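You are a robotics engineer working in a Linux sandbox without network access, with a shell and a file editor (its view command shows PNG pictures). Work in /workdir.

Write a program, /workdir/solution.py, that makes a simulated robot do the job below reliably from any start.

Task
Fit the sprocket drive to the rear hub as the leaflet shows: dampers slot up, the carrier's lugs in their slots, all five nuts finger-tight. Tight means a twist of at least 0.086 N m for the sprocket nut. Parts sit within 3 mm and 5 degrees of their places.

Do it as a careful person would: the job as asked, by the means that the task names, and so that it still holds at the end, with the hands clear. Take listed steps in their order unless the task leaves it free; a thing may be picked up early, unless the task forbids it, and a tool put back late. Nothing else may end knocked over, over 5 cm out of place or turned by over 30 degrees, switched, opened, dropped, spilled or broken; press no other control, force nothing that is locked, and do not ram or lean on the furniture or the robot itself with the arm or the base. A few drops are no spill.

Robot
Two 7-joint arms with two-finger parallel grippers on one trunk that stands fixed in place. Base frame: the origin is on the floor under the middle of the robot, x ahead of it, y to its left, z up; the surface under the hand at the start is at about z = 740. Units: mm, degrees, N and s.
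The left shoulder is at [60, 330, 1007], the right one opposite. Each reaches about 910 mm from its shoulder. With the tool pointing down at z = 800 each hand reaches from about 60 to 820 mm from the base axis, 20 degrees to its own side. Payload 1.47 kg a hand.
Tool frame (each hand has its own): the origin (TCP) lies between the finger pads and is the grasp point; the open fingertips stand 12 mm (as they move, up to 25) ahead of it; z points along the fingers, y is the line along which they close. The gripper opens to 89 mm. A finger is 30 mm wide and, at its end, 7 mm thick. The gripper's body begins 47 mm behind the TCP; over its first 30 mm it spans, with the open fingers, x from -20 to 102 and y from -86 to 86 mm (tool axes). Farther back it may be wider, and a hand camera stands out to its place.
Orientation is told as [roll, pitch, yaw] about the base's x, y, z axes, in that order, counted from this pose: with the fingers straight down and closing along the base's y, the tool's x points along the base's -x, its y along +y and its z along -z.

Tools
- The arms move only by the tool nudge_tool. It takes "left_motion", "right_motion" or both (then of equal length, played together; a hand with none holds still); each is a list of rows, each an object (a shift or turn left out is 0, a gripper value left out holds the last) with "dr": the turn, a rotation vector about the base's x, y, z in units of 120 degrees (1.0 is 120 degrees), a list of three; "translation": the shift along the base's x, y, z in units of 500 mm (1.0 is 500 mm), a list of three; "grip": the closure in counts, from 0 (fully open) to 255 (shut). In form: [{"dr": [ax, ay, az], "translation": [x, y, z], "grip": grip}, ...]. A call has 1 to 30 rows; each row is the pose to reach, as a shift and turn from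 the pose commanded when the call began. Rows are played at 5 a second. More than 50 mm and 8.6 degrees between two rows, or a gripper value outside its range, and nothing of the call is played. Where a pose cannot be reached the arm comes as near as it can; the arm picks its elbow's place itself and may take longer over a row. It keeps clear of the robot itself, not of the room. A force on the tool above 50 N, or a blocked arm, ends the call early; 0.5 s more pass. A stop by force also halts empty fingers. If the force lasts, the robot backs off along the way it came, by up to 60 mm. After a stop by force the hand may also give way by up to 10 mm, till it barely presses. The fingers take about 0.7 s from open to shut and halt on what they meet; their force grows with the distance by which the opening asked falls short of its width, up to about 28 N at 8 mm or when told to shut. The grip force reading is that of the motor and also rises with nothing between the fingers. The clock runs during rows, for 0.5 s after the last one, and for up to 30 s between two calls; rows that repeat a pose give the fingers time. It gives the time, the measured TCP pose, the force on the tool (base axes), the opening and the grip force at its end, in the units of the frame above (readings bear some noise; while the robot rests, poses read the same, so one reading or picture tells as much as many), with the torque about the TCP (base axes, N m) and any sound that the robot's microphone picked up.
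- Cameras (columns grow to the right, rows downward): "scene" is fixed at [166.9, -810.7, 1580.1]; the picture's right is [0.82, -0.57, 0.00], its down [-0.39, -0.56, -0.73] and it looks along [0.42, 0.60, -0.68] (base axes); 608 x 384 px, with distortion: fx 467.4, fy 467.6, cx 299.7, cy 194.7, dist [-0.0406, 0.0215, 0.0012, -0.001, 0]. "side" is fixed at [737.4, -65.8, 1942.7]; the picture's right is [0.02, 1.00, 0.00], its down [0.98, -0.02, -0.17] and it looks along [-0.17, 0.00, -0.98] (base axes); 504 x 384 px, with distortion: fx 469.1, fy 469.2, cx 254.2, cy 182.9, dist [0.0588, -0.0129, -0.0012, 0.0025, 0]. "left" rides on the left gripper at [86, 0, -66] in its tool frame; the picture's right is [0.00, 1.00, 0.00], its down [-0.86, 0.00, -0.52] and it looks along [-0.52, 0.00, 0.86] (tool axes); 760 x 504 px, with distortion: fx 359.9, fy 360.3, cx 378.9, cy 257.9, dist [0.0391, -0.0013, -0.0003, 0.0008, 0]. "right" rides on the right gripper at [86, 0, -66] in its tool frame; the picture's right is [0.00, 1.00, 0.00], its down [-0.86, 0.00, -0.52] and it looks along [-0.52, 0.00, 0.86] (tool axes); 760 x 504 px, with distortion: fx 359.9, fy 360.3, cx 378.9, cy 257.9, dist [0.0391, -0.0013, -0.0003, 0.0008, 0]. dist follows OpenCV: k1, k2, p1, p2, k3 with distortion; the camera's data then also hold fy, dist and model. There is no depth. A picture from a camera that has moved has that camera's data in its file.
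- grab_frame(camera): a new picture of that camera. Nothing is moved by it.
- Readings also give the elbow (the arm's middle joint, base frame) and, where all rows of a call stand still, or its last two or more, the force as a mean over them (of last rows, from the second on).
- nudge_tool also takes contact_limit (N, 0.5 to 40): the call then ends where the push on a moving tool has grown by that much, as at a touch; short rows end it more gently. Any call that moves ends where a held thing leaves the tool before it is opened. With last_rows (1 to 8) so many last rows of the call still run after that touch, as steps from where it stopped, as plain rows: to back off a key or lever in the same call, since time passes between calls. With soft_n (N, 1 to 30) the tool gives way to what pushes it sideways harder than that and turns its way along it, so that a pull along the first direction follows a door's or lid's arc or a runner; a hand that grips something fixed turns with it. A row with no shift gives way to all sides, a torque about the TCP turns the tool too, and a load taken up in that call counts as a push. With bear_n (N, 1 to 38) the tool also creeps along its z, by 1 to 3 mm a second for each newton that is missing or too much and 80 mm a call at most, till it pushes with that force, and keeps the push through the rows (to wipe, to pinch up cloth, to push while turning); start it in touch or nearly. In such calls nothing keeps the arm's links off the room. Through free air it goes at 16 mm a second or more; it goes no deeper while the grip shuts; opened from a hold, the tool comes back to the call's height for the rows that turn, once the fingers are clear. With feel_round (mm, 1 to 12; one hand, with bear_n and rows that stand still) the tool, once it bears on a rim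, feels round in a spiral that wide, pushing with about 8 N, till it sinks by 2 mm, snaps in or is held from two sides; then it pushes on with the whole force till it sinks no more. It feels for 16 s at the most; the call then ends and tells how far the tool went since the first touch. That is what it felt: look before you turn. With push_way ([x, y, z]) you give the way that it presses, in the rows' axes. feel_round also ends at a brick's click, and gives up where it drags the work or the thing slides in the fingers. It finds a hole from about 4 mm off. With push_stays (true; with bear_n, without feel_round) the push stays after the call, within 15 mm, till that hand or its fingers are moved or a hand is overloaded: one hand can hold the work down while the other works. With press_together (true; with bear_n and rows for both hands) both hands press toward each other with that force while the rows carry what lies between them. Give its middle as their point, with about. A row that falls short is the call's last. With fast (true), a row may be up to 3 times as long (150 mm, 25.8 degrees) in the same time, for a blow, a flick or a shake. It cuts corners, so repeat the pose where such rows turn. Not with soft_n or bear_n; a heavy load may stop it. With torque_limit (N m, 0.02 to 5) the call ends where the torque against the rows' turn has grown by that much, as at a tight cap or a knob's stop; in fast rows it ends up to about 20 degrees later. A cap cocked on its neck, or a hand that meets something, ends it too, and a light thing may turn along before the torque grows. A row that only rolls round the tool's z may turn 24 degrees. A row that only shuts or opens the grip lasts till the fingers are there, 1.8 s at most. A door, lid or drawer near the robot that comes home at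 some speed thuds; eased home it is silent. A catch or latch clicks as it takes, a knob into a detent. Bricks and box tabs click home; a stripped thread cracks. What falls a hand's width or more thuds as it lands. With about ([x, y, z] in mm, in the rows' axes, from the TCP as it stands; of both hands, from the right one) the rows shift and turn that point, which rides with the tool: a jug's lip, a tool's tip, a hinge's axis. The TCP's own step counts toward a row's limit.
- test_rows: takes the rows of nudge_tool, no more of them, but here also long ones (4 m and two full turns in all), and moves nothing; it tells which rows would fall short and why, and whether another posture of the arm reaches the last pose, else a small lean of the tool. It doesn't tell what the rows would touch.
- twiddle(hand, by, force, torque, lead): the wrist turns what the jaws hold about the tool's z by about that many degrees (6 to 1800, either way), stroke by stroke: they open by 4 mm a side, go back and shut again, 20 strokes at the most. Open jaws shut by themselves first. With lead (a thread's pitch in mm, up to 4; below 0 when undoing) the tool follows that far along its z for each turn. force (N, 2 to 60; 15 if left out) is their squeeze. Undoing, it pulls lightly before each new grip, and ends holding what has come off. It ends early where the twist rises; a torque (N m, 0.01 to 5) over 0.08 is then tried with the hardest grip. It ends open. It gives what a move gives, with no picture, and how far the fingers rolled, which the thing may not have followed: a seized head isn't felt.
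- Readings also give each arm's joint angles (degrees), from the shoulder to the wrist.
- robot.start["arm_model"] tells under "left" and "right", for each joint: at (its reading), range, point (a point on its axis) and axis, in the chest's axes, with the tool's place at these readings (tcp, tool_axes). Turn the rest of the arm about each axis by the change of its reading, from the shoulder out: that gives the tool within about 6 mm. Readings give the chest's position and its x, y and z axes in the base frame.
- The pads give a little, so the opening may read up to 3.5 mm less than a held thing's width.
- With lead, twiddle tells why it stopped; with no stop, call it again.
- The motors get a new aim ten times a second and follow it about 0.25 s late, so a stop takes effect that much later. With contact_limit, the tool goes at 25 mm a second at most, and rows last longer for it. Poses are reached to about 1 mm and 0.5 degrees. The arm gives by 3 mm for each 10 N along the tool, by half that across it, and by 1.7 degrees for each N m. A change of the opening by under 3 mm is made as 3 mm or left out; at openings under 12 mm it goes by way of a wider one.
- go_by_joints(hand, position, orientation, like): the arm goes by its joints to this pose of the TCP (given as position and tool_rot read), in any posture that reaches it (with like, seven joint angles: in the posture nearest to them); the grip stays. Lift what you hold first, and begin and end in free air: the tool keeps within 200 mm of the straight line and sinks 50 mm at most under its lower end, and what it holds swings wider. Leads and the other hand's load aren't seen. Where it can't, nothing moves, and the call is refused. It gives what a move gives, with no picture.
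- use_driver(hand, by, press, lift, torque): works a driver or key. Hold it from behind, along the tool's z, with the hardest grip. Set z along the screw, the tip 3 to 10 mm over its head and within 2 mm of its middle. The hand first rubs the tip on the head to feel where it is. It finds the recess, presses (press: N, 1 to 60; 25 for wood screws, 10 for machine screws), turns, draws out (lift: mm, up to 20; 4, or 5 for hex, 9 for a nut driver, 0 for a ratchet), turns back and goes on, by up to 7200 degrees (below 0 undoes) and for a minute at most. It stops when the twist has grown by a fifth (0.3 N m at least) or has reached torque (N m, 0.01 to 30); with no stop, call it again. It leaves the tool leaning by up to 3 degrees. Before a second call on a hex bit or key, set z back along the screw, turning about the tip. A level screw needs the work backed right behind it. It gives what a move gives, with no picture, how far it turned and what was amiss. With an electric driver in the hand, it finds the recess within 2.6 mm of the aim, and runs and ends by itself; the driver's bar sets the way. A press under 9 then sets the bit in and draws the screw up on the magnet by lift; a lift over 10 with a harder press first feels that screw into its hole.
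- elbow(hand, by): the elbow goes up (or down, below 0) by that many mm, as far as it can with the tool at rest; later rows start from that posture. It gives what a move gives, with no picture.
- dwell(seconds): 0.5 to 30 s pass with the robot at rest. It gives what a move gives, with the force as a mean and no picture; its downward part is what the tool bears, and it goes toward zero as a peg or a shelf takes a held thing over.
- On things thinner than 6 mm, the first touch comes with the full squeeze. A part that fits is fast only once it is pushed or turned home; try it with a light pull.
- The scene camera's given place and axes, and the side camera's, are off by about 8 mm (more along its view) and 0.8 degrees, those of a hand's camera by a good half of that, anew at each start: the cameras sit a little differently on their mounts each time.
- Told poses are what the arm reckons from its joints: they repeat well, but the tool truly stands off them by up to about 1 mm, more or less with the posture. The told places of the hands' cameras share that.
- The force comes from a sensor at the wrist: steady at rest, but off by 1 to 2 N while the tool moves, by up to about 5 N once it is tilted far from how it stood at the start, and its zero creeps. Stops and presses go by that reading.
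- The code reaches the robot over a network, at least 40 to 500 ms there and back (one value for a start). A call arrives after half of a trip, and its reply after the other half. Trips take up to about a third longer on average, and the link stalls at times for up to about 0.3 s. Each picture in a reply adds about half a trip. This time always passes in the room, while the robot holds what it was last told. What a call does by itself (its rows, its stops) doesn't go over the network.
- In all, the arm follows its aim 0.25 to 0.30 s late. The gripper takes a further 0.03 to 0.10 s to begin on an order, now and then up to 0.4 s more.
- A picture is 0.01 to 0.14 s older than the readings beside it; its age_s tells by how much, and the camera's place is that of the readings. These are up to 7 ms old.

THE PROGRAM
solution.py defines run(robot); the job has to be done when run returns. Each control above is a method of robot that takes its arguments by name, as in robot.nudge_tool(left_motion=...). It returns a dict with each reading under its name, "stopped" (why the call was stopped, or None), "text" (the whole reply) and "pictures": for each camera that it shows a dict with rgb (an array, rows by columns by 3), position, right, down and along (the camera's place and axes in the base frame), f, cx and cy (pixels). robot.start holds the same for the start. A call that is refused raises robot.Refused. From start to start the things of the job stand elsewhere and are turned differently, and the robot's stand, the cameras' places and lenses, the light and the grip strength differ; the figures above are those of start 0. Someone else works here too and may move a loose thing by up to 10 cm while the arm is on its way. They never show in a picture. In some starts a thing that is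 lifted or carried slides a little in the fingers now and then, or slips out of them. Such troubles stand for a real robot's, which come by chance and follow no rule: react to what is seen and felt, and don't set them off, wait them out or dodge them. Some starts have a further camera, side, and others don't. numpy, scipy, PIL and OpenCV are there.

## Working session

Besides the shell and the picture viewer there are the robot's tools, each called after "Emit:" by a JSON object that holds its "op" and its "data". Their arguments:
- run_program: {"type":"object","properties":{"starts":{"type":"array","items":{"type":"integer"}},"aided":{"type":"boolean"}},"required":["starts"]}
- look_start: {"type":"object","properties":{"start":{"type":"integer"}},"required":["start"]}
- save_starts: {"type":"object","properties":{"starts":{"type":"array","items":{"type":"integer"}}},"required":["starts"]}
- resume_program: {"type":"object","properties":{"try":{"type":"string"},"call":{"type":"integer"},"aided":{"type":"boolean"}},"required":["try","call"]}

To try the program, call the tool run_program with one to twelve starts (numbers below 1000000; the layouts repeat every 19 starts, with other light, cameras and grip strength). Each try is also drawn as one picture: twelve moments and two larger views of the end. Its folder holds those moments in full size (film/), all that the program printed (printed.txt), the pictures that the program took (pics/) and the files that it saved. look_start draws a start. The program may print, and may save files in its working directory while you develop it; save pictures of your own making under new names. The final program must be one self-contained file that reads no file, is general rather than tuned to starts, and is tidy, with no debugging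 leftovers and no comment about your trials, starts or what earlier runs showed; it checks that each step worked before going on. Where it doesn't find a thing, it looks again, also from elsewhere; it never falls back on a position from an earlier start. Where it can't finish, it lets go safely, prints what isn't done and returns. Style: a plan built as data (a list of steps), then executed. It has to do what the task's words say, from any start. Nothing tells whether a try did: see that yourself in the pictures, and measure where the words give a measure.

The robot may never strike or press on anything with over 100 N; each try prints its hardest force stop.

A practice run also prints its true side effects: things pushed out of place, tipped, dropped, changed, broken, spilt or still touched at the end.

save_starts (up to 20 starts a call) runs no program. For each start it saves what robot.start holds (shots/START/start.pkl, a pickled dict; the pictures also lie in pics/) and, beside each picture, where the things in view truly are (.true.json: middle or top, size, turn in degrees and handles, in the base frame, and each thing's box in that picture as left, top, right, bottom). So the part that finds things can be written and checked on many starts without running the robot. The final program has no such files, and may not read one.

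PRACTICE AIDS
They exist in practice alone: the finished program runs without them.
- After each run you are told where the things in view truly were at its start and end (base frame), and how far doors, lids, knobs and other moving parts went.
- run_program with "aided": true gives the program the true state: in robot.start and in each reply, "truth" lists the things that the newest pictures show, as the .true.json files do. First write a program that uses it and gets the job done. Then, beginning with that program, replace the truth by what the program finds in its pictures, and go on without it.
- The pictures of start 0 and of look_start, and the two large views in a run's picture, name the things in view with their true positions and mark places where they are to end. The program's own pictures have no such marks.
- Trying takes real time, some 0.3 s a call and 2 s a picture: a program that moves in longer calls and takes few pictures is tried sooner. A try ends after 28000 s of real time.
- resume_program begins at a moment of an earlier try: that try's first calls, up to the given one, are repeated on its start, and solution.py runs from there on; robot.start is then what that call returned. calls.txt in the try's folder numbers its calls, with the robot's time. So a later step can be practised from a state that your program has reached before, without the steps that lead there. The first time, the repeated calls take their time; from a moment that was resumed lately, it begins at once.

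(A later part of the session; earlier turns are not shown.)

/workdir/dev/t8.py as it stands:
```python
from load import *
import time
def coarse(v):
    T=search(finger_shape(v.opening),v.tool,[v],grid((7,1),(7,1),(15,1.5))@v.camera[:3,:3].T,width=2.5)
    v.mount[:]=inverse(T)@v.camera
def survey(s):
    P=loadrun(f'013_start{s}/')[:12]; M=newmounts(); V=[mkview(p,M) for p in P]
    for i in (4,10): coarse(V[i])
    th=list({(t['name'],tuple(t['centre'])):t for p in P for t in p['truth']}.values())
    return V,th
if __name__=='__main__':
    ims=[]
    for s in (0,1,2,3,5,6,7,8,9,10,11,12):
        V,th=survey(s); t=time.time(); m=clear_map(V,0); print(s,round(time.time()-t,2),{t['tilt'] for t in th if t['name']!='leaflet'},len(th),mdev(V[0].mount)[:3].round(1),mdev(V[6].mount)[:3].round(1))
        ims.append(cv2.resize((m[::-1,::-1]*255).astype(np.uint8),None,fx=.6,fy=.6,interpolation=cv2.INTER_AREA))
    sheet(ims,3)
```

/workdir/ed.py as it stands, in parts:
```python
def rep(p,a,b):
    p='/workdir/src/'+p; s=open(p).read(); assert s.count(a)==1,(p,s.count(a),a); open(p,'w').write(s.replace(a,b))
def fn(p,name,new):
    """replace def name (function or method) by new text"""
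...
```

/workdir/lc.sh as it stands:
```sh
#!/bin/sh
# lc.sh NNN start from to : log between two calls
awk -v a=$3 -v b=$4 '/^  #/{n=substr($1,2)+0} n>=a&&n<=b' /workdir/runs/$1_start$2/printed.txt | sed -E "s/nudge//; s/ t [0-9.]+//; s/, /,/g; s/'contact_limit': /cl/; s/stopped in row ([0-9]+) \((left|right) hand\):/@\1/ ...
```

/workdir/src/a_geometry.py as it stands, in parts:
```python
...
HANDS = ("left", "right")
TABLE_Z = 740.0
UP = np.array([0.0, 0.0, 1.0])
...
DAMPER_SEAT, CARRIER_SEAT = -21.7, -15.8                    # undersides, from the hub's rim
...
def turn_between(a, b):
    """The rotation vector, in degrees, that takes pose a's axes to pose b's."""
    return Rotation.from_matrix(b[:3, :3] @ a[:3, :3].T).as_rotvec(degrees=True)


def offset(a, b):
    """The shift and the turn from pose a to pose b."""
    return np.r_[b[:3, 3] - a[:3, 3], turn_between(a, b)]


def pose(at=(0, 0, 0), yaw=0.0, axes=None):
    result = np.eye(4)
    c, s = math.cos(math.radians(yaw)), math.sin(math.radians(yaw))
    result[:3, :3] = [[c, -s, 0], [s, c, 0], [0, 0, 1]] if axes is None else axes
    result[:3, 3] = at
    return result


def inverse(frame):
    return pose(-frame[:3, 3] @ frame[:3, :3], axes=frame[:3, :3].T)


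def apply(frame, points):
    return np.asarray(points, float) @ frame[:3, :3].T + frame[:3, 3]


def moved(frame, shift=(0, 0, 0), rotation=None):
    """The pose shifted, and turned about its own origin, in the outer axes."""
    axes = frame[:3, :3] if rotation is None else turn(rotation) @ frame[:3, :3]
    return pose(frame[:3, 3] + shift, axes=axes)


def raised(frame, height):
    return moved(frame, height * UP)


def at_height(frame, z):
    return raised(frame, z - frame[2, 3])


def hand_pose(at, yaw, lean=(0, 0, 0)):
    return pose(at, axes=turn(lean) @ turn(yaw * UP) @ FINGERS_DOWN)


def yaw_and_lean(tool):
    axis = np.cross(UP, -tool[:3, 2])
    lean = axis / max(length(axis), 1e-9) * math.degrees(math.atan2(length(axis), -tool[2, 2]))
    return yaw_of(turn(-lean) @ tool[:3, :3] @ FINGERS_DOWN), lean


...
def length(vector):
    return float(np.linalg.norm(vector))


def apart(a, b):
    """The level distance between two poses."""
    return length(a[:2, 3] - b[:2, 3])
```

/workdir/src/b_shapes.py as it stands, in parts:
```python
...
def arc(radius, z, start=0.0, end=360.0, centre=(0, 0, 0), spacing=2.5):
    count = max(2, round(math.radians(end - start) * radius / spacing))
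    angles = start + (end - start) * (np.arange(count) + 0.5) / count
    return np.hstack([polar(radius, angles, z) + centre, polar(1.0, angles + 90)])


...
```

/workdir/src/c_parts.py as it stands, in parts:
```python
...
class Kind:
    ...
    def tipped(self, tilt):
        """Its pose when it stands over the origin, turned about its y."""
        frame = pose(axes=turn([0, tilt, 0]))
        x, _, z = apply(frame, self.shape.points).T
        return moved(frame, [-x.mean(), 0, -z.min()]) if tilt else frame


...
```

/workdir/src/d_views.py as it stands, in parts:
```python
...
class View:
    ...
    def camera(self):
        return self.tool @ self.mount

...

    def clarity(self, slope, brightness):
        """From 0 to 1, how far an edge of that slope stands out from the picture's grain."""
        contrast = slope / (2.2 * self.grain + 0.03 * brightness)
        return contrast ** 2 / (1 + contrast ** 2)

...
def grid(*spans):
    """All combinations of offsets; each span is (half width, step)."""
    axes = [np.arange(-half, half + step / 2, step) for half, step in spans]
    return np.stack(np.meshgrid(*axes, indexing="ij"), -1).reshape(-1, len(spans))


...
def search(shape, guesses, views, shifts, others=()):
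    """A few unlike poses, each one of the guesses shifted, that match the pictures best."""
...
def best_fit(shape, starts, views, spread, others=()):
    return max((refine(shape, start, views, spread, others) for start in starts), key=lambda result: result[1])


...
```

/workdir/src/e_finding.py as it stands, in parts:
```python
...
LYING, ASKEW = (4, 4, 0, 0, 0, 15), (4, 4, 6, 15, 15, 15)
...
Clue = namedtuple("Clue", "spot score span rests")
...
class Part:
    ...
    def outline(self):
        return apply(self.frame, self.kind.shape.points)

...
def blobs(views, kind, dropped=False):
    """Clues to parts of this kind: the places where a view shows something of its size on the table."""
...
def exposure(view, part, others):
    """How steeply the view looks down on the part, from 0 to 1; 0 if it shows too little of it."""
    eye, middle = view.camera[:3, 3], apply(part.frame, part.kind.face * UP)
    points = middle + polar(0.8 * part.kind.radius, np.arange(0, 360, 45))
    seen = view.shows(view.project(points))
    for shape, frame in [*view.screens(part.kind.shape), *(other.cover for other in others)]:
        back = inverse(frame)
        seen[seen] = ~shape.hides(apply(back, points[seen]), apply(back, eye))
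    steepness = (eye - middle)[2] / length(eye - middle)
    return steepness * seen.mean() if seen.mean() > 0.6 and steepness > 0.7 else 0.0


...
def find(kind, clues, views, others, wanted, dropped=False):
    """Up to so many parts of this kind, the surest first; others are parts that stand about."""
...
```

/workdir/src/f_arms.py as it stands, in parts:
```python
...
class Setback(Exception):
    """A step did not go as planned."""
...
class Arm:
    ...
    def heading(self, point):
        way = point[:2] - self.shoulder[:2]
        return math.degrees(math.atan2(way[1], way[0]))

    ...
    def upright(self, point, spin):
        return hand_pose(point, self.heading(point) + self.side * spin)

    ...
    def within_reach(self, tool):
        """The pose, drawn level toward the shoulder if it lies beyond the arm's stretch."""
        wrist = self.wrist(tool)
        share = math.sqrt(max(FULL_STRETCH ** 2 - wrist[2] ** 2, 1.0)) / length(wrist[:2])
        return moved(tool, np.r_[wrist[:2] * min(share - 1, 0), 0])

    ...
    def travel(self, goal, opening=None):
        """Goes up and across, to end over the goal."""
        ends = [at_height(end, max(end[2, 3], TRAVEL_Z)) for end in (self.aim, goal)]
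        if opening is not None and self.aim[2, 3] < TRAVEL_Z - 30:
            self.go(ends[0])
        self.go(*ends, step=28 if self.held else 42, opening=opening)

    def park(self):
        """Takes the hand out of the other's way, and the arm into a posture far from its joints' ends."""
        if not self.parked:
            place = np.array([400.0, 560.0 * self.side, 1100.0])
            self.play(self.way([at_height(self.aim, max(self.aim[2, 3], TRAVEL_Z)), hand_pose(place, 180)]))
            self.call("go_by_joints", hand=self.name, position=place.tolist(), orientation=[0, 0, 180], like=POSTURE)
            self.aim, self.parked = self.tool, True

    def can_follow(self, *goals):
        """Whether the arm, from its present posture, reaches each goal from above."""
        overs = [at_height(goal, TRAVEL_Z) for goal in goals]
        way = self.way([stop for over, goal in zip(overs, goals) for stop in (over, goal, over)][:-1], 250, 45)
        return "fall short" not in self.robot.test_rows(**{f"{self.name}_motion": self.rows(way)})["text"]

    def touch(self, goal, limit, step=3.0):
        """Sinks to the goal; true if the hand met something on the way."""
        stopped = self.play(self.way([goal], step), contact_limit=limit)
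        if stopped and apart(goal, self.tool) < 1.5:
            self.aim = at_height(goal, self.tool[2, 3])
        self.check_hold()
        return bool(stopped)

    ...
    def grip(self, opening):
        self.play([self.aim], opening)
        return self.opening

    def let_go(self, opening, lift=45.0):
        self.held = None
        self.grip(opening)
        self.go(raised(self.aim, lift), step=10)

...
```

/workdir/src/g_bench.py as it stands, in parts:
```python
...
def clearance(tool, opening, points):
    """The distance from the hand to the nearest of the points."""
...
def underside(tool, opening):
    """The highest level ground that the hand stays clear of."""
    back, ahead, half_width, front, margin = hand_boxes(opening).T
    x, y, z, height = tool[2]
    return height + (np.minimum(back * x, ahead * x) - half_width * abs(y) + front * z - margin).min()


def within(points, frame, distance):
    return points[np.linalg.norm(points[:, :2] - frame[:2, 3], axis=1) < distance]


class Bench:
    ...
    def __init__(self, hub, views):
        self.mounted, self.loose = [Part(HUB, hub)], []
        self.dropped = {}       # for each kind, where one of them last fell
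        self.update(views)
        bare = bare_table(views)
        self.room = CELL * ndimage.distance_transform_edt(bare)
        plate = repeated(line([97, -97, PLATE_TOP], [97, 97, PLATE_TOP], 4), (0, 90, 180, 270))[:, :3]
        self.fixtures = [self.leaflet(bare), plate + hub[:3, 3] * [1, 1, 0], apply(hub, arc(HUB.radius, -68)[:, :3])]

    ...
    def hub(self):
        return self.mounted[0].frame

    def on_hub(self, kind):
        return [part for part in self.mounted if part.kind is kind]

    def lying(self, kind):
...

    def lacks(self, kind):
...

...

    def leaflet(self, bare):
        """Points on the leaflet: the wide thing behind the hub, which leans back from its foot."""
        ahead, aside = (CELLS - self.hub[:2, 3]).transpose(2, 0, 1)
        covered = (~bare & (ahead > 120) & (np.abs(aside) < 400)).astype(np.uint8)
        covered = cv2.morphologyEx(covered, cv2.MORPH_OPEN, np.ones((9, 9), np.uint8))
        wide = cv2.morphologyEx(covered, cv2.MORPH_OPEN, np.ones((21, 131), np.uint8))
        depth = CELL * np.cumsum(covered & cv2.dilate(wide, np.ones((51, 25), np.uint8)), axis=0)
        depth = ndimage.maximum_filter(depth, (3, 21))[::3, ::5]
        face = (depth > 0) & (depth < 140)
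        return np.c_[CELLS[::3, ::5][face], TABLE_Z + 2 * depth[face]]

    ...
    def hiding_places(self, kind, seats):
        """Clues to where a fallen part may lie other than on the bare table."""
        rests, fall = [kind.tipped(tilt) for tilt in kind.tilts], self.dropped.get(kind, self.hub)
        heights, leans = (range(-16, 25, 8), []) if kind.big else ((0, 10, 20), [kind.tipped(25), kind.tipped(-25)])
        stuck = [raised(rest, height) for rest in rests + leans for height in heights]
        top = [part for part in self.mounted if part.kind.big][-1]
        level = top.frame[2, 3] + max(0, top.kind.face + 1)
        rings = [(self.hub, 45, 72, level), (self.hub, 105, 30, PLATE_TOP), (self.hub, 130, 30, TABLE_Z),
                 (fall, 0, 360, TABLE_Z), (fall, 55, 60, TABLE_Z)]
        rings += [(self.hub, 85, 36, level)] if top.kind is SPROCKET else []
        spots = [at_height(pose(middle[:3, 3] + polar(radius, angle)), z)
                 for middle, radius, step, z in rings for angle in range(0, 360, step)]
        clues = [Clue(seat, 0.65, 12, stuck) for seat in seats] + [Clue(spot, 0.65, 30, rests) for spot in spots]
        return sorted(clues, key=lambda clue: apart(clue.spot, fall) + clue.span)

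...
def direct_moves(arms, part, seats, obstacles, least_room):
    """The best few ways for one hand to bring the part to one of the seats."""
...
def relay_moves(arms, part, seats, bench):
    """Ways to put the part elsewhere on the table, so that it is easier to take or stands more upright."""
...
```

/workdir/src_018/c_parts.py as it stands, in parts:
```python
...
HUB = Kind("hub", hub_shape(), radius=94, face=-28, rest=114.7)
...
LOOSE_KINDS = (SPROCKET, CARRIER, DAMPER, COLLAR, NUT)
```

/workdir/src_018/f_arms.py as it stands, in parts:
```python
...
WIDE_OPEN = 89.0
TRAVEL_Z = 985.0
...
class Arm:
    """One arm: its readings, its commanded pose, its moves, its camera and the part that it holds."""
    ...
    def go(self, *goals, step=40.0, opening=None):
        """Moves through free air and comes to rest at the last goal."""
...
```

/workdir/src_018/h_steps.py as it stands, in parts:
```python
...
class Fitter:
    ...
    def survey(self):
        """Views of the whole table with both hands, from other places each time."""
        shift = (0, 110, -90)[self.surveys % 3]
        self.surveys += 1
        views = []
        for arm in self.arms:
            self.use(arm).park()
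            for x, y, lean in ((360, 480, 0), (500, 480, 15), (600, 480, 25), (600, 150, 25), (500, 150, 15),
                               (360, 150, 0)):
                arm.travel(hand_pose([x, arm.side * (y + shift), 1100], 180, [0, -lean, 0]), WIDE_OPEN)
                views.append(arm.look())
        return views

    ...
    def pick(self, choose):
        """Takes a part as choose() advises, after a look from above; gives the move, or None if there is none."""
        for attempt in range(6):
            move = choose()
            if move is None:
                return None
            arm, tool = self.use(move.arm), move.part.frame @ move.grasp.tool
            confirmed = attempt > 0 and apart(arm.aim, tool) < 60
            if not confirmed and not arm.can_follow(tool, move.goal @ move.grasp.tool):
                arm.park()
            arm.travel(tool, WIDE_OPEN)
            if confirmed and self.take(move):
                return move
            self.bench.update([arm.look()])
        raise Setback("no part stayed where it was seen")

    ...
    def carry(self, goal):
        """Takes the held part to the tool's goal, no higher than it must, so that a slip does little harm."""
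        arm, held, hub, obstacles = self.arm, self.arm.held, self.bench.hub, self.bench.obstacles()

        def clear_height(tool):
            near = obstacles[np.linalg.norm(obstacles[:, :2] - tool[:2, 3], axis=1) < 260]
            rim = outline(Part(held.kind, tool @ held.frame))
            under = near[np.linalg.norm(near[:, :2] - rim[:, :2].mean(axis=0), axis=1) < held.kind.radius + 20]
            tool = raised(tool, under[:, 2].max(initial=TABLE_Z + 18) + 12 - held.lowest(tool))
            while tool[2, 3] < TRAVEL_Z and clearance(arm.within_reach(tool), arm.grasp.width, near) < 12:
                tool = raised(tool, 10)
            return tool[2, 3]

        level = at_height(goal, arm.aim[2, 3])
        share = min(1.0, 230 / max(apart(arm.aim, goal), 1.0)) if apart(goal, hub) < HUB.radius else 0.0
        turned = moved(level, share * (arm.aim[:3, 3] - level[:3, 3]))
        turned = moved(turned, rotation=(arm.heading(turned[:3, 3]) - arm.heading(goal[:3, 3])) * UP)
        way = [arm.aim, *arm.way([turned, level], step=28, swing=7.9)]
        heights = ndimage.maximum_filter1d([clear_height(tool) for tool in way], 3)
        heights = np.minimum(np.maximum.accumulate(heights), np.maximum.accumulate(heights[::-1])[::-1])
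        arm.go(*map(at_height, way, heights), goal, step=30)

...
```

```bash
cd /workdir/dev && cat load.py; echo ------; cat t11.py; echo ------; cat t16.py; echo -----; cat t19.py; echo ----; cat crops.py; ls ../dev/*.py
```

```text
import glob,pickle,os
exec(''.join(open(f).read() for f in sorted(glob.glob('/workdir/src/*.py'))))
DOWN_=np.diag([-1.,1,-1])
def mkview(p,mounts,hand=None):
    h=hand or p.get('hand'); st=p['state']
    tool=pose(st[h+'_position'],axes=Rotation.from_euler('xyz',st[h+'_tool_rot'],degrees=True).as_matrix()@DOWN_)
    v=View(p,mounts[h],tool,st[h+'_opening']); v.hand=h; v.rgb=p['rgb']; return v
def draw(v,shape,T,others=(),sc=2,pad=20,gamma=.7,size=None):
    e=visible_edges(v,shape,T,others)
    if len(e.pixels)==0: return np.zeros((size or 100,size or 100,3),np.uint8)
    c=(e.pixels.min(0)+e.pixels.max(0))/2; half=(np.ptp(e.pixels,axis=0).max()/2+pad)
    if size: sc=size/2/half
    n=size or int(2*half*sc)
    M=np.array([[sc,0,n/2-c[0]*sc],[0,sc,n/2-c[1]*sc]])
    im=cv2.warpAffine(((v.rgb[:,:,::-1]/255.)**gamma*255).astype(np.uint8),M,(n,n),flags=cv2.INTER_CUBIC)
    for q in e.pixels@M[:,:2].T+M[:,2]: cv2.circle(im,(int(q[0]*8),int(q[1]*8)),7,(0,0,255),-1,cv2.LINE_AA,3)
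    return im[::-1,::-1].copy()
def sheet(ims,cols,name='/workdir/v/a.png'):
    ims=list(ims)
    while len(ims)%cols: ims.append(ims[0]*0)
    cv2.imwrite(name,np.vstack([np.hstack(ims[i:i+cols]) for i in range(0,len(ims),cols)]))
def dimfit(shape,Ts,groups,mounts,free,reaches,fitdims=True,fitmount=True,names=None,fixz=(0,),verbose=True):
    """groups: list of view lists, one for each pose in Ts"""
    lab=np.concatenate([np.full(len(c),i) for i,c in enumerate(shape.curves)]); nc=len(shape.curves)
    tang=np.vstack(shape.curves)[:,3:]; keys=list(mounts); nT=len(Ts); nm=len(keys)
    for it,reach in enumerate(reaches):
        last=it==len(reaches)-1
        J=[];r=[];w=[];vi=[];L=[]
        for k,(T,views) in enumerate(zip(Ts,groups)):
          for v in views:
            e=visible_edges(v,shape,T); off,s=find_edges(v,e,reach); g=pixel_gradients(v,e)
            j=np.zeros((len(off),6*nT+6*nm+2*nc)); j[:,6*k:6*k+3]=g; j[:,6*k+3:6*k+6]=np.radians(np.cross(e.points-T[:3,3],g))
            C=v.camera; m=6*nT+6*[i for i,a in enumerate(keys) if mounts[a] is v.mount][0]
            j[:,m:m+3]=-g@C[:3,:3]; j[:,m+3:m+6]=-np.radians(np.cross(e.points-C[:3,3],g))@C[:3,:3]
            ok=np.flatnonzero(e.index<len(lab)); l=lab[e.index[ok]]
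            out=np.cross(tang[e.index[ok]],UP)@T[:3,:3].T
            j[ok,6*nT+6*nm+2*l]=(g[ok]*out).sum(1); j[ok,6*nT+6*nm+2*l+1]=g[ok]@T[:3,2]
            ll=np.full(len(off),-1); ll[ok]=l
            J.append(j);r.append(off);w.append(s);vi.append(np.full(len(off),len(vi)));L.append(ll)
        J=np.vstack(J);r=np.concatenate(r);w=np.concatenate(w);vi=np.concatenate(vi);L=np.concatenate(L)
        sig=np.r_[np.tile(free,nT),np.tile([.6,.6,.6,.07,.07,.07],nm)*fitmount,np.full(2*nc,2. if (last and fitdims) else 0)]+1e-5
        for i in fixz: sig[6*nT+6*nm+2*i+1]=1e-5
        x=np.zeros(len(sig)); x0=x.copy()
        if fitmount: x0[6*nT:6*nT+6*nm]=-np.concatenate([np.r_[mounts[a][:3,3],turn_between(np.eye(4),mounts[a])] for a in keys])
        for _ in range(8):
            W=w/(1+((r-J@x)/max(.5,reach/4))**2)**2
            x=np.linalg.solve(J.T@(J*W[:,None])+np.diag(1/sig**2),J.T@(W*r)+x0/sig**2)
        for k in range(nT): Ts[k]=moved(Ts[k],x[6*k:6*k+3],x[6*k+3:6*k+6])
        for i,a in enumerate(keys):
            m=6*nT+6*i; mounts[a][:]=mounts[a]@pose(x[m:m+3],axes=turn(x[m+3:m+6]))
    res=r-J@x
    if verbose:
        for T in Ts: print('pose',T[:3,3].round(2),round(yaw_of(T),2),'tilt',round(tilt_of(T),2))
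        for a in keys: print(a,mounts[a][:3,3].round(2),turn_between(np.eye(4),mounts[a]).round(2))
        print('median res',[round(float(np.median(abs(res[(vi==i)&(w>.5)]))),2) for i in range(vi.max()+1)])
        if fitdims:
            for i in range(nc): print(i,names[i] if names else '', 'out,dz',x[6*nT+6*nm+2*i:][:2].round(2),'n',(L==i).sum(),'good',round(float(((abs(res)<.8)*w)[L==i].mean()),2) if (L==i).any() else 0)
    return Ts

def scan(views,T,shape,rs,zs,a0=0,a1=360,rep=(0,),centre=(0,0,0)):
    """edge strength of circles over (r,z)"""
    out=np.zeros((len(zs),len(rs)))
    ang=np.concatenate([np.linspace(a0,a1,90//len(rep),endpoint=False)+k for k in rep])
    for v in views:
        g=np.log(v.smooth+15)
        for i,z in enumerate(zs):
            P=polar(rs[:,None],ang[None],z)+centre; uv=v.project(apply(T,P)); t=v.project(apply(T,P+polar(.5,ang+90)))-uv
            n=t[...,::-1]*[1,-1]; n/=np.linalg.norm(n,axis=-1,keepdims=True)
            d=np.linalg.norm(sample(g,uv+.6*n)-sample(g,uv-.6*n),axis=-1)*v.shows(uv)
            out[i]+=(d/(d+.15)).mean(1)
    return out/len(views)
def peaks(o,rs,zs,n=12):
    m=(ndimage.maximum_filter(o,9)==o); ii=np.argwhere(m); ii=ii[np.argsort(-o[m])][:n]
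    print([(round(float(rs[j]),2),round(float(zs[i]),2),round(float(o[i,j]),2)) for i,j in ii])
def heat(o,rs,zs,sc=3):
    im=cv2.applyColorMap((o/o.max()*255).astype(np.uint8),cv2.COLORMAP_TURBO); im=cv2.resize(im,None,fx=sc,fy=sc,interpolation=0)
    for j in np.flatnonzero(abs(wrap(rs,10))<1e-6): im[::4,j*sc+sc//2]=255
    for i in np.flatnonzero(abs(wrap(zs,10))<1e-6): im[i*sc+sc//2,::4]=255
    return im[::-1]
np.set_printoptions(suppress=True,linewidth=200)
_s,_c=.5165,math.sqrt(1-.5165**2)
NOM=pose([86.5,0,-65.5],axes=np.array([[0,1,0],[-_c,0,-_s],[-_s,0,_c]]).T)
def newmounts(): return {h:NOM.copy() for h in HANDS}
def mdev(m):
    d=inverse(NOM)@m; return np.r_[d[:3,3],turn_between(np.eye(4),d)]
def paramfit(items,Ts,free,mounts,D,fit,reaches,msig=(2,2,3,.2,.2,.2),show=True):
    """items: (builder(D,view), pose key or None (tool), view, others(view), weight)"""
    tk=list(Ts); nT=len(tk); nm=len(mounts); N=6*nT+6*nm+len(fit)
    for reach in reaches:
        J=[];r=[];w=[];vi=[]
        for build,key,v,others,wt in items:
            S=build(D,v); T=v.tool if key is None else Ts[key]
            e=visible_edges(v,S,T,others(v) if others else ())
            if len(e.index)<3: continue
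            off,s=find_edges(v,e,reach); g=pixel_gradients(v,e); j=np.zeros((len(off),N))
            if key is not None:
                k=tk.index(key); j[:,6*k:6*k+3]=g; j[:,6*k+3:6*k+6]=np.radians(np.cross(e.points-T[:3,3],g))
            C=v.camera; m=6*nT+6*[i for i,a in enumerate(mounts) if a is v.mount][0]
            j[:,m:m+3]=-g@C[:3,:3]; j[:,m+3:m+6]=-np.radians(np.cross(e.points-C[:3,3],g))@C[:3,:3]
            eye=apply(inverse(T),C[:3,3]); E0=S.edges(eye)
            for i,n in enumerate(fit):
                if not n.startswith(build.__name__[0]): continue
                for eps in (1e-3,-1e-3):
                    E1=build({**D,n:D[n]+eps},v).edges(eye)
                    if len(E1)==len(E0): break
                j[:,6*nT+6*nm+i]=(((E1-E0)[e.index,:3]@T[:3,:3].T)*g).sum(1)/eps
            J.append(j);r.append(off);w.append(s*wt);vi.append(np.full(len(off),len(vi)))
        J=np.vstack(J);r=np.concatenate(r);w=np.concatenate(w);vi=np.concatenate(vi)
        sig=np.r_[np.ravel([free[k] for k in tk]),np.tile(msig,nm),np.full(len(fit),1.)]+1e-5
        x=np.zeros(N); x0=x.copy(); x0[6*nT:6*nT+6*nm]=-np.concatenate([mdev(a) for a in mounts])*(msig[0]>0)
        for _ in range(8):
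            W=w/(1+((r-J@x)/max(.7,reach/3))**2)**2
            x=np.linalg.solve(J.T@(J*W[:,None])+np.diag(1/sig**2),J.T@(W*r)+x0/sig**2)
        for k,n in enumerate(tk): Ts[n]=moved(Ts[n],x[6*k:6*k+3],x[6*k+3:6*k+6])
        for i,a in enumerate(mounts):
            m=6*nT+6*i; a[:]=a@pose(x[m:m+3],axes=turn(x[m+3:m+6]))
        for i,n in enumerate(fit): D[n]+=x[6*nT+6*nm+i]
    res=r-J@x
    if show:
        for n,T in Ts.items(): print(n,T[:3,3].round(2),round(yaw_of(T),2),'tilt',round(tilt_of(T),2))
        for a in mounts: print('mount',mdev(a).round(2))
        print('res',[round(float(np.median(abs(res[(vi==i)]))),2) for i in range(vi.max()+1)])
        print({n:round(float(D[n]),2) for n in fit})
def loadrun(run):
    d=sorted(glob.glob(f'/workdir/runs/{run}'+('' if run.endswith('/') else '*')))[0]
    P=pickle.load(open(d+'/meta.pkl','rb'))
    fs=sorted(f for f in glob.glob(d+'/pics/*.png') if not os.path.basename(f).startswith('000_'))
    fs=fs[len(fs)-len(P):]
    class Lazy(dict):
        def __missing__(s,k):
            if k!='rgb': raise KeyError(k)
            im=cv2.imread(s['file'])[:,:,::-1].copy(); assert int(im.astype(int).sum())==s['sum'],s['file']; return im
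    return [Lazy(p,file=f) for p,f in zip(P,fs)]
def runviews(run):
    """lazy views of a logged run with its calibrated mounts; also the saved states"""
    import gzip
    P=loadrun(run+'/'); S=pickle.load(gzip.open(f'/workdir/runs/{run}/states.pkl')); A=S[max(S)]['arms']; M={h:a['mount'] for h,a in zip(HANDS,A)}
    def get(i):
        v=mkview(P[i],M); v.tool[:3,3]+=A[HANDS.index(v.hand)]['bias']; v.truth=P[i]['truth']; return v
    return get,S,P
KINDS={k.name:k for k in (HUB,*LOOSE_KINDS)}
------
from t8 import *
import sys
def fake(s):
    st=pickle.load(open(f'../shots/{s}/start.pkl','rb'))
    return [Arm(None,h,st) for h in HANDS]
def ds(m):
    if m is None: return 'None'
    T=m.part.frame@m.grasp.tool
    return f"{m.arm.name[0]}{m.cost:.0f}"+(f" st{length(m.arm.wrist(T)):.0f}" if length(m.arm.wrist(T))>680 else "")+(f" lean{length(yaw_and_lean(T)[1]):.0f}" if T[2,2]>-.999 else '')
def bmap(b):
    im=np.dstack([(np.clip(b.room*4,0,100)+(b.room>0)*60).astype(np.uint8)]*3).copy()
    for q in b.obstacles():
        c=((q[:2]-CELLS[0,0])/CELL).astype(int); h=int(np.clip(q[2]-740,0,255)); cv2.circle(im,(int(c[1]),int(c[0])),1,(0,255-h,255),-1)
    return cv2.resize(im[::-1,::-1],None,fx=.55,fy=.55,interpolation=cv2.INTER_AREA)
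if __name__=='__main__':
  ims=[]
  for s in map(int,sys.argv[1:]):
    V,th=survey(s); arms=fake(s); t0=time.time()
    hub=find(HUB,V,[],1); b=Bench(hub[0].frame,V); ims.append(bmap(b)); t1=time.time()
    out=f"{s} hub {b.hub[:2,3].round()} {yaw_of(b.hub):.0f} "+''.join(str(len(b.lying(k))) for k in LOOSE_KINDS)
    H=b.hub
    S={DAMPER:[H@pose(yaw=36+y)@pose([47.5,0,-22]) for y in FIFTHS],CARRIER:[H@pose([0,0,-16],36+y) for y in FIFTHS],SPROCKET:[H@pose([0,0,25],36+y) for y in FIFTHS],NUT:any_turn(raised(H,20)),COLLAR:any_turn(raised(H,25))}
    for p in b.lying(COLLAR)+b.lying(NUT):
        later=b.obstacles(p,True)
        if apart(p.frame,H)<220 and not direct_move(arms,p,S[NUT],later[later[:,2]>785],10):
            m=relay_move(arms,p,S[NUT],b); out+=f" [early {p.kind.name} r{apart(p.frame,H):.0f} {ds(m)}]"
            if m: p.frame=m.goal
    for k in S:
        out+=' '+k.name[:3]+':'
        for p in b.lying(k):
            m=direct_move(arms,p,S[k],b.obstacles(p),10) or direct_move(arms,p,S[k],b.obstacles(p),4)
            if m:
                out+=' '+ds(m)
                if k is DAMPER: S[k]=[x for x in S[k] if x is not m.goal]
            else: m=relay_move(arms,p,S[k],b); out+=f" RELAY({ds(m)} {m.goal[:2,3] if m else ''})"
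            b.loose.remove(p)
            if k.radius>50: b.mounted.append(Part(k,S[k][0]))
    print(out,f"{t1-t0:.0f}s {time.time()-t1:.0f}s",flush=True)
  sheet(ims,3,f'../v/m{sys.argv[1]}.png')
------
from load import *
import re,sys
for d in sorted(glob.glob('../runs/018_start*')):
    run=os.path.basename(d); get,S,P=runviews(run); out={}
    for l in open(d+'/printed.txt'):
        m=re.match(r"  ~ hover \['(\w+)'\] p(\d+) (\[.*?\]) (\S+) d (\[.*?\]) fit (\S+)",l)
        if m and m[1] in sys.argv[1:]:
            v=get(int(m[2])); K=KINDS[m[1]]
            if v.tool[2,3]<880: continue
            g=min(K.grasps,key=lambda g:abs(wrap(yaw_of(inverse(g.tool))-float(m[4]))))
            T=inverse(g.tool); T[:3,3]=np.array(eval(m[3]))-eval(m[5])[:3]
            T1=search(K.shape,T,[v.in_hand()],grid((6,1),(0,1),(6,1)),others=[v.in_hand().fingers])
            T1,f=refine(K.shape,T1,[v.in_hand()],(6,.3,6,.3,1,1))
            dv=T1[:3,3]-T[:3,3]
            out.setdefault(m[1],[]).append(f"{m[2]}{v.hand[0]}({dv@[.74,0,.67]:.1f},{dv@[-.67,0,.74]:.1f},{f:.2f})")
    for k in out: print(run[9:],k,*out[k])
-----
from load import *
O=sum((pickle.load(open(f'/tmp/c{i}.pkl','rb')) for i in (0,1)),[])
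O=[o for o in O if not(o['run']=='017_start30' and o['dropped'])]
for K in KINDS.values():
    A=[o for o in O if o['kind']==K.name and not o['dup']]; T=[o for o in A if o['true']]; F=[o for o in A if not o['true']]
    f=lambda o:f"{o['run'][9:]}{'d'*o['dropped']}:{o['score']:.2f}/{o['fit']:.2f}"
    print(K.name,len(T),'maxrank',max(o['rank'] for o in T),'minscore',round(min(o['score'] for o in T),2),'med',np.median([o['fit'] for o in T]).round(2),'low',*map(f,sorted(T,key=lambda o:o['fit'])[:4]),'| false',*[f(o)+str(o['frame'][:2,3].round()) for o in sorted(F,key=lambda o:-o['fit'])[:4]])
    for o in T:
        P=Part(K,o['frame']).outline; c=(P.min(0)+P.max(0))/2 if o['true']['tilt'] else o['frame'][:3,3]; e=length(c[:2]-o['true']['centre'][:2]); dy=wrap(yaw_of(o['frame'])-o['true']['yaw']+30*(K is NUT),K.period)
        if o['true']['tilt'] or tilt_of(o['frame'])>5 or e>2.8 or abs(dy)>(31 if K is NUT else 3): print('    ',f(o),'err',round(e,1),'yaw',round(dy),'tilt',round(tilt_of(o['frame'])),o['true']['tilt'],o['frame'][2,0].round(1))
----
from load import *
def crop(v,p,half=60,size=240,gamma=.7,label=''):
    p=np.asarray(p,float); c=v.project(p); sc=size/2/(half*v.focal[0]/apply(inverse(v.camera),p)[2])
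    M=np.array([[sc,0,size/2-c[0]*sc],[0,sc,size/2-c[1]*sc]])
    im=cv2.warpAffine(((v.rgb[:,:,::-1]/255.)**gamma*255).astype(np.uint8),M,(size,size),flags=cv2.INTER_CUBIC)[::-1,::-1].copy()
    cv2.putText(im,label,(3,14),0,.45,(0,255,255),1); return im
../dev/a.py
../dev/base0.py
../dev/base1.py
../dev/cam0.py
../dev/crop.py
../dev/crops.py
../dev/e1.py
../dev/e2.py
../dev/e3.py
../dev/e4.py
../dev/e5.py
../dev/e6.py
../dev/e7.py
../dev/e8.py
../dev/e9.py
../dev/ex.py
../dev/lay.py
../dev/load.py
../dev/logwrap.py
../dev/models.py
../dev/mont.py
../dev/pics.py
../dev/stat.py
../dev/t1.py
../dev/t10.py
../dev/t11.py
../dev/t12.py
../dev/t13.py
../dev/t14.py
../dev/t15.py
../dev/t16.py
../dev/t17.py
../dev/t18.py
../dev/t19.py
../dev/t2.py
../dev/t3.py
../dev/t4.py
../dev/t5.py
../dev/t6.py
../dev/t7.py
../dev/t8.py
../dev/t9.py
```

View /workdir/start0/pics/000_scene.png

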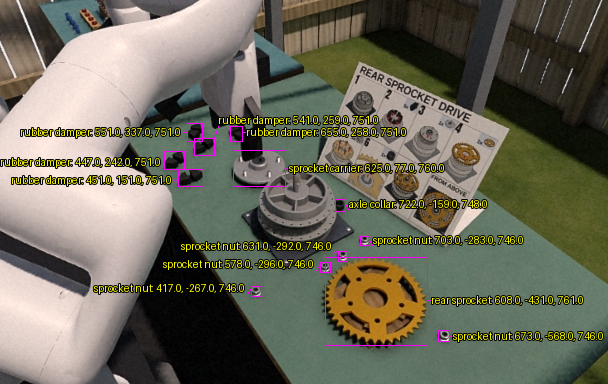

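```bash
cd /workdir && cat dev/t8.py | head -40; cat dev/stat.py; ./lc.sh 018 40 40 62 | cut -c1-170; ls runs/018_start40 | head -20
```

```text
from load import *
import time
def coarse(v):
    T=search(finger_shape(v.opening),v.tool,[v],grid((7,1),(7,1),(15,1.5))@v.camera[:3,:3].T,width=2.5)
    v.mount[:]=inverse(T)@v.camera
def survey(s):
    P=loadrun(f'013_start{s}/')[:12]; M=newmounts(); V=[mkview(p,M) for p in P]
    for i in (4,10): coarse(V[i])
    th=list({(t['name'],tuple(t['centre'])):t for p in P for t in p['truth']}.values())
    return V,th
if __name__=='__main__':
    ims=[]
    for s in (0,1,2,3,5,6,7,8,9,10,11,12):
        V,th=survey(s); t=time.time(); m=clear_map(V,0); print(s,round(time.time()-t,2),{t['tilt'] for t in th if t['name']!='leaflet'},len(th),mdev(V[0].mount)[:3].round(1),mdev(V[6].mount)[:3].round(1))
        ims.append(cv2.resize((m[::-1,::-1]*255).astype(np.uint8),None,fx=.6,fy=.6,interpolation=cv2.INTER_AREA))
    sheet(ims,3)
import glob,re,sys,numpy as np,collections
np.set_printoptions(suppress=True,linewidth=200,precision=2)
D=collections.defaultdict(list)
for r in sys.argv[1:]:
  for f in sorted(glob.glob(f'/workdir/runs/{r}_*/printed.txt')):
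    for l in open(f):
        m=re.match(r"  ~ (\w+) \['(\w+)'\] p(\d+) (\[.*?\]) (\S+) d (\[.*?\]) fit (\S+)",l)
        if m: D[m[1],m[2]].append((f.split('/')[3],m[3],eval(m[6])+[float(m[7]),eval(m[4])[2]]))
for k in sorted(D):
    a=np.array([x[2] for x in D[k]]); med=np.median(a,0); print(k,len(a),'med',med,'p90',np.percentile(abs(a-med),90,axis=0).round(1)[:6],'minfit',a[:,6].min())
    if k[0]!='take':
      for x,r in zip(D[k],a):
        if abs(r-med)[:3].max()>1.3 or abs(r-med)[3:5].max()>4: print('     ',x)
 #40 pic 15 right
 ~ mount [0.26,-0.09,0.01,-0.05,-0.04,-0.05] hub [500.2,149.91,854.53] 18.06 fit 0.83
 #41 r [412.9,-471.3,1085.8] -156.5 F [0.3,0.0,0.1] o 88.8 0.0 j -8 
 #42 r [399.7,-560.1,1100.2] -180.0 F [0.7,0.1,0.6] o 88.8 0.1 j 0 
 #43 r go_by {'position': [400.0,-560.0,1100.0],'orientation': [0,0,180],'like': [-85,45,70,115,-45,70,0]} [399.7,-559.9,1100.0] -179.8 F [0.6,0.4,0.6] o 88.8 0.1 j 0 
 #44 l [502.3,149.2,985.1] 17.9 F [-0.1,0.0,0.1] o 88.8 0.0 j -139 
 #45 pic 16 left
 #46 l [502.4,149.4,985.1] 92.9 F [0.1,-0.1,0.2] o 88.8 0.1 j -64 
 #47 pic 17 left
 #48 l [502.5,149.7,985.2] 167.7 F [-0.1,-0.1,0.0] o 88.8 0.1 j 10 
 #49 pic 18 left
 #50 l [502.4,150.1,985.1] -116.9 F [-0.1,-0.2,0.1] o 88.8 0.0 j 85 
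 #51 pic 19 left
 ~ mount [0.63,0.29,-0.36,0.16,-0.38,-0.08] hub [499.84,149.87,854.57] 18.04 fit 0.77
 ~ bench 11515
STEP [1] move small parts away from the hub call 51
 #53 l [424.9,305.5,984.9] -90.2 F [0.0,-0.2,0.0] o 88.8 0.1 j 86 
 #54 pic 20 left
 #55 l [425.7,306.3,985.0] -90.3 F [-0.1,-0.3,-0.1] o 88.8 0.0 j 86 
 #56 l [425.7,306.3,985.0] -90.3 F [0.0,-0.2,-0.1] o 37.9 0.1 j 86 
 #57 l [425.5,306.2,807.9] -90.3 F [0.0,0.0,0.0] o 37.9 0.0 j 92 
 #58 pic 21 left
 ~ take ['collar'] p21 [425.5,299.6,740.0] 30.2 d [-0.6,0.0,-0.0,0.0,-0.0,0.2] fit 0.55
 #59 l {cl6} [425.4,307.2,772.4] -89.8 F [0.0,-0.3,0.0] o 37.9 0.1 j 97 
 #60 l [425.2,307.3,772.3] -89.8 F [-0.2,-0.1,0.4] o 28.0 28.1 j 97 
 #61 l [425.2,307.0,792.6] -89.8 F [0.0,-0.1,-0.5] o 28.0 27.8 j 94 
 #62 l [347.9,299.9,787.6] -179.8 F [-0.1,-0.1,-0.3] o 28.0 27.7 j 1 
calls.txt
film
film.png
meta.pkl
pics
printed.txt
solution.py
states.pkl
```

```bash
cd /workdir && git mv 2>/dev/null; mv src/h_steps.py /tmp/h_old.py; mv src/i_plan.py src/j_plan.py
cat > src/h_handling.py <<'EOF'


# ---------------------------------------------------------------- looking, taking, carrying

ALL_SIDES = (40, 115, 190, 265)


class Handler:
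    """Finds parts and moves them about, with one arm at a time."""

    def __init__(self, robot):
        readings = dict(robot.start)
        self.arms = [Arm(robot, name, readings) for name in HANDS]
        self.arm = self.arms[0]
        self.bench = None
        self.source = None      # where the held part was taken from
        self.surveys = 0

    def use(self, arm):
        for other in self.arms:
            if other is not arm:
                other.park()
        self.arm = arm
        return arm

    def survey(self):
        """Views of the whole table with both hands, from other places each time."""
        shift = (0, 110, -90)[self.surveys % 3]
        self.surveys += 1
        views = []
        for arm in self.arms:
            self.use(arm).park()
            for x, y, lean in ((360, 480, 0), (500, 480, 15), (600, 480, 25), (600, 150, 25), (500, 150, 15),
                               (360, 150, 0)):
                arm.travel(hand_pose([x, arm.side * (y + shift), 1100], 180, [0, -lean, 0]), WIDE_OPEN)
                views.append(arm.look())
        return views

    def views_of(self, spot, spins=(70, 230), back=0.0):
        """Views of the spot from several sides, with the hand drawn that far back from over it."""
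        arm, views = self.arm, []
        for spin in sorted(spins, reverse=bool(arm.spin(arm.aim) > 150)):
            arm.travel(at_height(arm.upright(spot[:3, 3], spin), TRAVEL_Z) @ pose([back, 0, -0.6 * back]), WIDE_OPEN)
            views.append(arm.look())
        return views

    def close_views(self, spot):
        self.use(min(self.arms, key=lambda arm: length(spot[:3, 3] - arm.shoulder)))
        return self.views_of(spot, (70, 170, 265), back=70)

    def views_round_hub(self):
        views = []
        for arm in reversed(self.arms):
            self.use(arm)
            views += self.views_of(self.bench.hub, ALL_SIDES, back=70)
        return views

    def look_for(self, kind, seats):
        """Looks for a missing part: where it fell, all over the table, and at last on and about the hub."""
        bench, views = self.bench, []
        rounds = [(self.survey, ()), (self.views_round_hub, bench.hiding_places(kind, seats))]
        if kind in bench.astray:
            rounds.insert(0, (lambda: self.close_views(bench.dropped[kind]), ()))
        for look, hints in rounds:
            known = bench.lying(kind)
            views += look()
            bench.update(views, hints={kind: hints})
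            for part in bench.lying(kind):
                if kind in bench.dropped and all(apart(part.frame, other.frame) > 5 for other in known):
                    bench.reconsider(part, self.close_views(part.frame))
            if not bench.lacks(kind):
                break
        bench.astray.discard(kind)

    def can_do(self, move):
        arm = self.use(move.arm)
        tools = [frame @ move.grasp.tool for frame in (move.part.frame, move.goal)]
        if not arm.parked and arm.can_follow(*tools):
            return True
        arm.park()
        return arm.can_follow(*tools)

    def pick(self, moves):
        """Takes a part by the first of moves() that can be done, after a look from above; gives that move."""
        seen = None
        for _ in range(10):
            move = next(filter(self.can_do, moves()), None)
            if move is None:
                return None
            arm, tool = move.arm, move.part.frame @ move.grasp.tool
            if seen is not None and apart(seen, move.part.frame) < 15 and self.take(move):
                return move
            seen = move.part.frame
            arm.travel(hand_pose(tool[:3, 3], yaw_and_lean(tool)[0]), WIDE_OPEN)
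            self.bench.update([arm.look()])
        raise Setback("no part stayed where it was seen")

    def take(self, move):
        """Grips the part after a last look from close by; false if it is not there."""
        arm, part, grasp, shape = move.arm, move.part, move.grasp, move.part.kind.shape
        arm.travel(part.frame @ grasp.tool, grasp.opening)
        arm.go(raised(part.frame @ grasp.tool, 35))
        view, covers = arm.look(), self.bench.covers()
        starts = search(shape, [part.frame], [view], grid((3, 0.5), (3, 0.5), (0, 1)), covers)
        frame, fit = best_fit(shape, starts, [view], LYING, covers)
        frame = frame if view.steepness(frame[:3, 3]) > 0.6 else part.frame
        tool = frame @ grasp.tool
        if fit > min(0.4, part.kind.least_fit - 0.1):
            arm.touch(tool, limit=6, step=5)
        if arm.tool[2, 3] > tool[2, 3] + 2.5 or abs(arm.grip(0) - grasp.width) > 3.5:
            arm.let_go(grasp.opening)
            return False
        in_hand = inverse(grasp.tool)
        in_hand[[0, 2], 3] = (inverse(arm.tool) @ frame)[[0, 2], 3]
        arm.held, arm.grasp, self.source = Part(part.kind, in_hand), grasp, frame
        self.bench.lift(part)
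        arm.go(raised(arm.aim, 15), step=5)
        return True

    def carry(self, goal):
        """Takes the held part to the tool's goal, no higher than it must, so that a slip does little harm."""
        arm, held, bench = self.arm, self.arm.held, self.bench
        obstacles, floor = bench.obstacles(), TABLE_Z + (22 if any(map(bench.lacks, set(LOOSE_KINDS) - {held.kind})) else 2)

        def clear_height(tool):
            near, part = within(obstacles, tool, 400), Part(held.kind, tool @ held.frame)
            ground = within(near, part.frame, held.kind.radius + 22)[:, 2].max(initial=floor)
            lowest = min(part.outline[:, 2].min() - ground, underside(tool, arm.grasp.width) - floor)
            tool = raised(tool, 12 - lowest)
            while tool[2, 3] < TRAVEL_Z and clearance(arm.within_reach(tool), arm.grasp.width, near) < 12:
                tool = raised(tool, 10)
            return tool[2, 3]

        level = at_height(goal, arm.aim[2, 3])
        share = min(1.0, 230 / max(apart(arm.aim, goal), 1.0)) if apart(goal, bench.hub) < HUB.radius else 0.0
        turned = moved(level, share * (arm.aim[:3, 3] - level[:3, 3]))
        turned = moved(turned, rotation=(arm.heading(turned[:3, 3]) - arm.heading(goal[:3, 3])) * UP)
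        way = [arm.aim, *arm.way([turned, level], step=28, swing=7.9)]
        heights = ndimage.maximum_filter1d([clear_height(tool) for tool in way], 3)
        heights = np.minimum(np.maximum.accumulate(heights), np.maximum.accumulate(heights[::-1])[::-1])
        arm.go(*map(at_height, way, heights), goal, step=30)

    def put_down(self, spot):
        arm, part = self.arm, Part(self.arm.held.kind, spot)
        tool = spot @ inverse(arm.held.frame)
        self.carry(raised(tool, 12))
        arm.touch(raised(tool, -2), limit=4)
        if part.kind in self.bench.dropped:
            self.bench.lose(part)
        else:
            self.bench.loose.append(part)
        arm.let_go(arm.grasp.opening)

    def fetch(self, kind, seats, slack=2.5):
        """Gets a part into a hand and gives the seat for it; None if one has fallen that near into a seat."""
        bench = self.bench

        def moves():
            parts = sorted(bench.lying(kind), key=lambda part: apart(part.frame, self.arm.aim))
            parts = [part for part in parts if part.frame[2, 3] > bench.hub[2, 3] + DAMPER_SEAT - 3] or parts
            for room, part in itertools.product((10, 4), parts):
                yield from direct_moves(self.arms, part, seats, bench.obstacles(part), room)
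            for part in parts:
                yield from relay_moves(self.arms, part, seats, bench)

        for _ in range(6):
            if kind in bench.astray:
                self.look_for(kind, seats)
            if bench.adopt(kind, seats, slack):
                return None
            move = self.pick(moves)
            if move is None:
                self.look_for(kind, seats)
                raise Setback(f"no {kind.name} lay where a hand can take it")
            if any(move.goal is seat for seat in seats):
                return move.goal
            self.put_down(move.goal)
        raise Setback(f"the {kind.name} did not come to lie so that it can be mounted")
EOF
cat > e.py <<'EOF'
from ed import *
rep('d_views.py','''    def clarity(self''','''    def steepness(self, point):
        """From 0 to 1, how steeply the camera looks down on the point."""
        ray = self.camera[:3, 3] - point
        return ray[2] / length(ray)

    def clarity(self''')
rep('e_finding.py','''    steepness = (eye - middle)[2] / length(eye - middle)
''','''    steepness = view.steepness(middle)
''')
rep('g_bench.py','''        self.dropped = {}       # for each kind, where one of them last fell
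''','''        self.dropped = {}       # for each kind, where one of them last fell
        self.astray = set()     # the kinds of which one has to be looked for
''')
rep('g_bench.py','''    def leaflet(self, bare):''','''    def lift(self, part):
        """Notes that a hand has the part; the rest that it lay on stays in the way."""
        self.loose.remove(part)
        if part.kind.rest and part.kind not in self.dropped:
            self.fixtures.append(apply(part.frame, arc(80, 0)[:, :3]))

    def lose(self, part):
        self.mounted = [other for other in self.mounted if other is not part]
        self.dropped[part.kind] = part.frame
        self.astray.add(part.kind)

    def adopt(self, kind, seats, slack):
        """Counts a loose part as mounted if it lies that near to one of the seats."""
        for part, seat in itertools.product(self.lying(kind), seats):
            if length(offset(seat, part.frame)[:3]) < slack and length(turn_between(seat, part.frame)) < 18:
                self.loose.remove(part)
                self.mounted.append(Part(kind, part.frame if kind.big else seat))
                return True
        return False

    def leaflet(self, bare):''')
fn('g_bench.py','update','''
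    def update(self, views, hints=None):
        """Brings the loose parts up to date wherever the views show them; hints are further clues, by kind."""
        for kind in LOOSE_KINDS:
            wanted, dropped = kind.count - len(self.on_hub(kind)), kind in self.dropped
            rest = [part for part in self.loose if part.kind is not kind]
            others = self.mounted + rest
            shown = [part for part in self.lying(kind) if any(exposure(view, part, others) for view in views)]
            hidden = [part for part in self.lying(kind) if part not in shown]
            found = hidden + find(kind, [part.clue for part in shown], views, others, len(shown), dropped)
            if len(found) < wanted:
                clues = [*blobs(views, kind, dropped), *(hints or {}).get(kind, ())]
                found += find(kind, clues, views, others + found, wanted - len(found), dropped)
            self.loose = rest + found

    def reconsider(self, part, views):
        """Judges from close views whether a fallen part is really there, and which way up."""
        kind, ground = part.kind, at_height(pose(part.outline.mean(axis=0)), max(TABLE_Z, part.outline[:, 2].min()))
        clue = Clue(ground, part.score, 12, [inverse(ground) @ part.frame, *map(kind.tipped, kind.tilts)])
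        self.loose.remove(part)
        self.loose += find(kind, [clue], views, self.mounted + self.loose, 1, dropped=True)
''')
rep('g_bench.py','''        rests, fall = [kind.tipped(tilt) for tilt in kind.tilts], self.dropped.get(kind, self.hub)
''','''        if kind not in self.dropped:
            return []
        rests, fall = [kind.tipped(tilt) for tilt in kind.tilts], self.dropped[kind]
''')
EOF
python3 e.py
```

```text
(no output)
```

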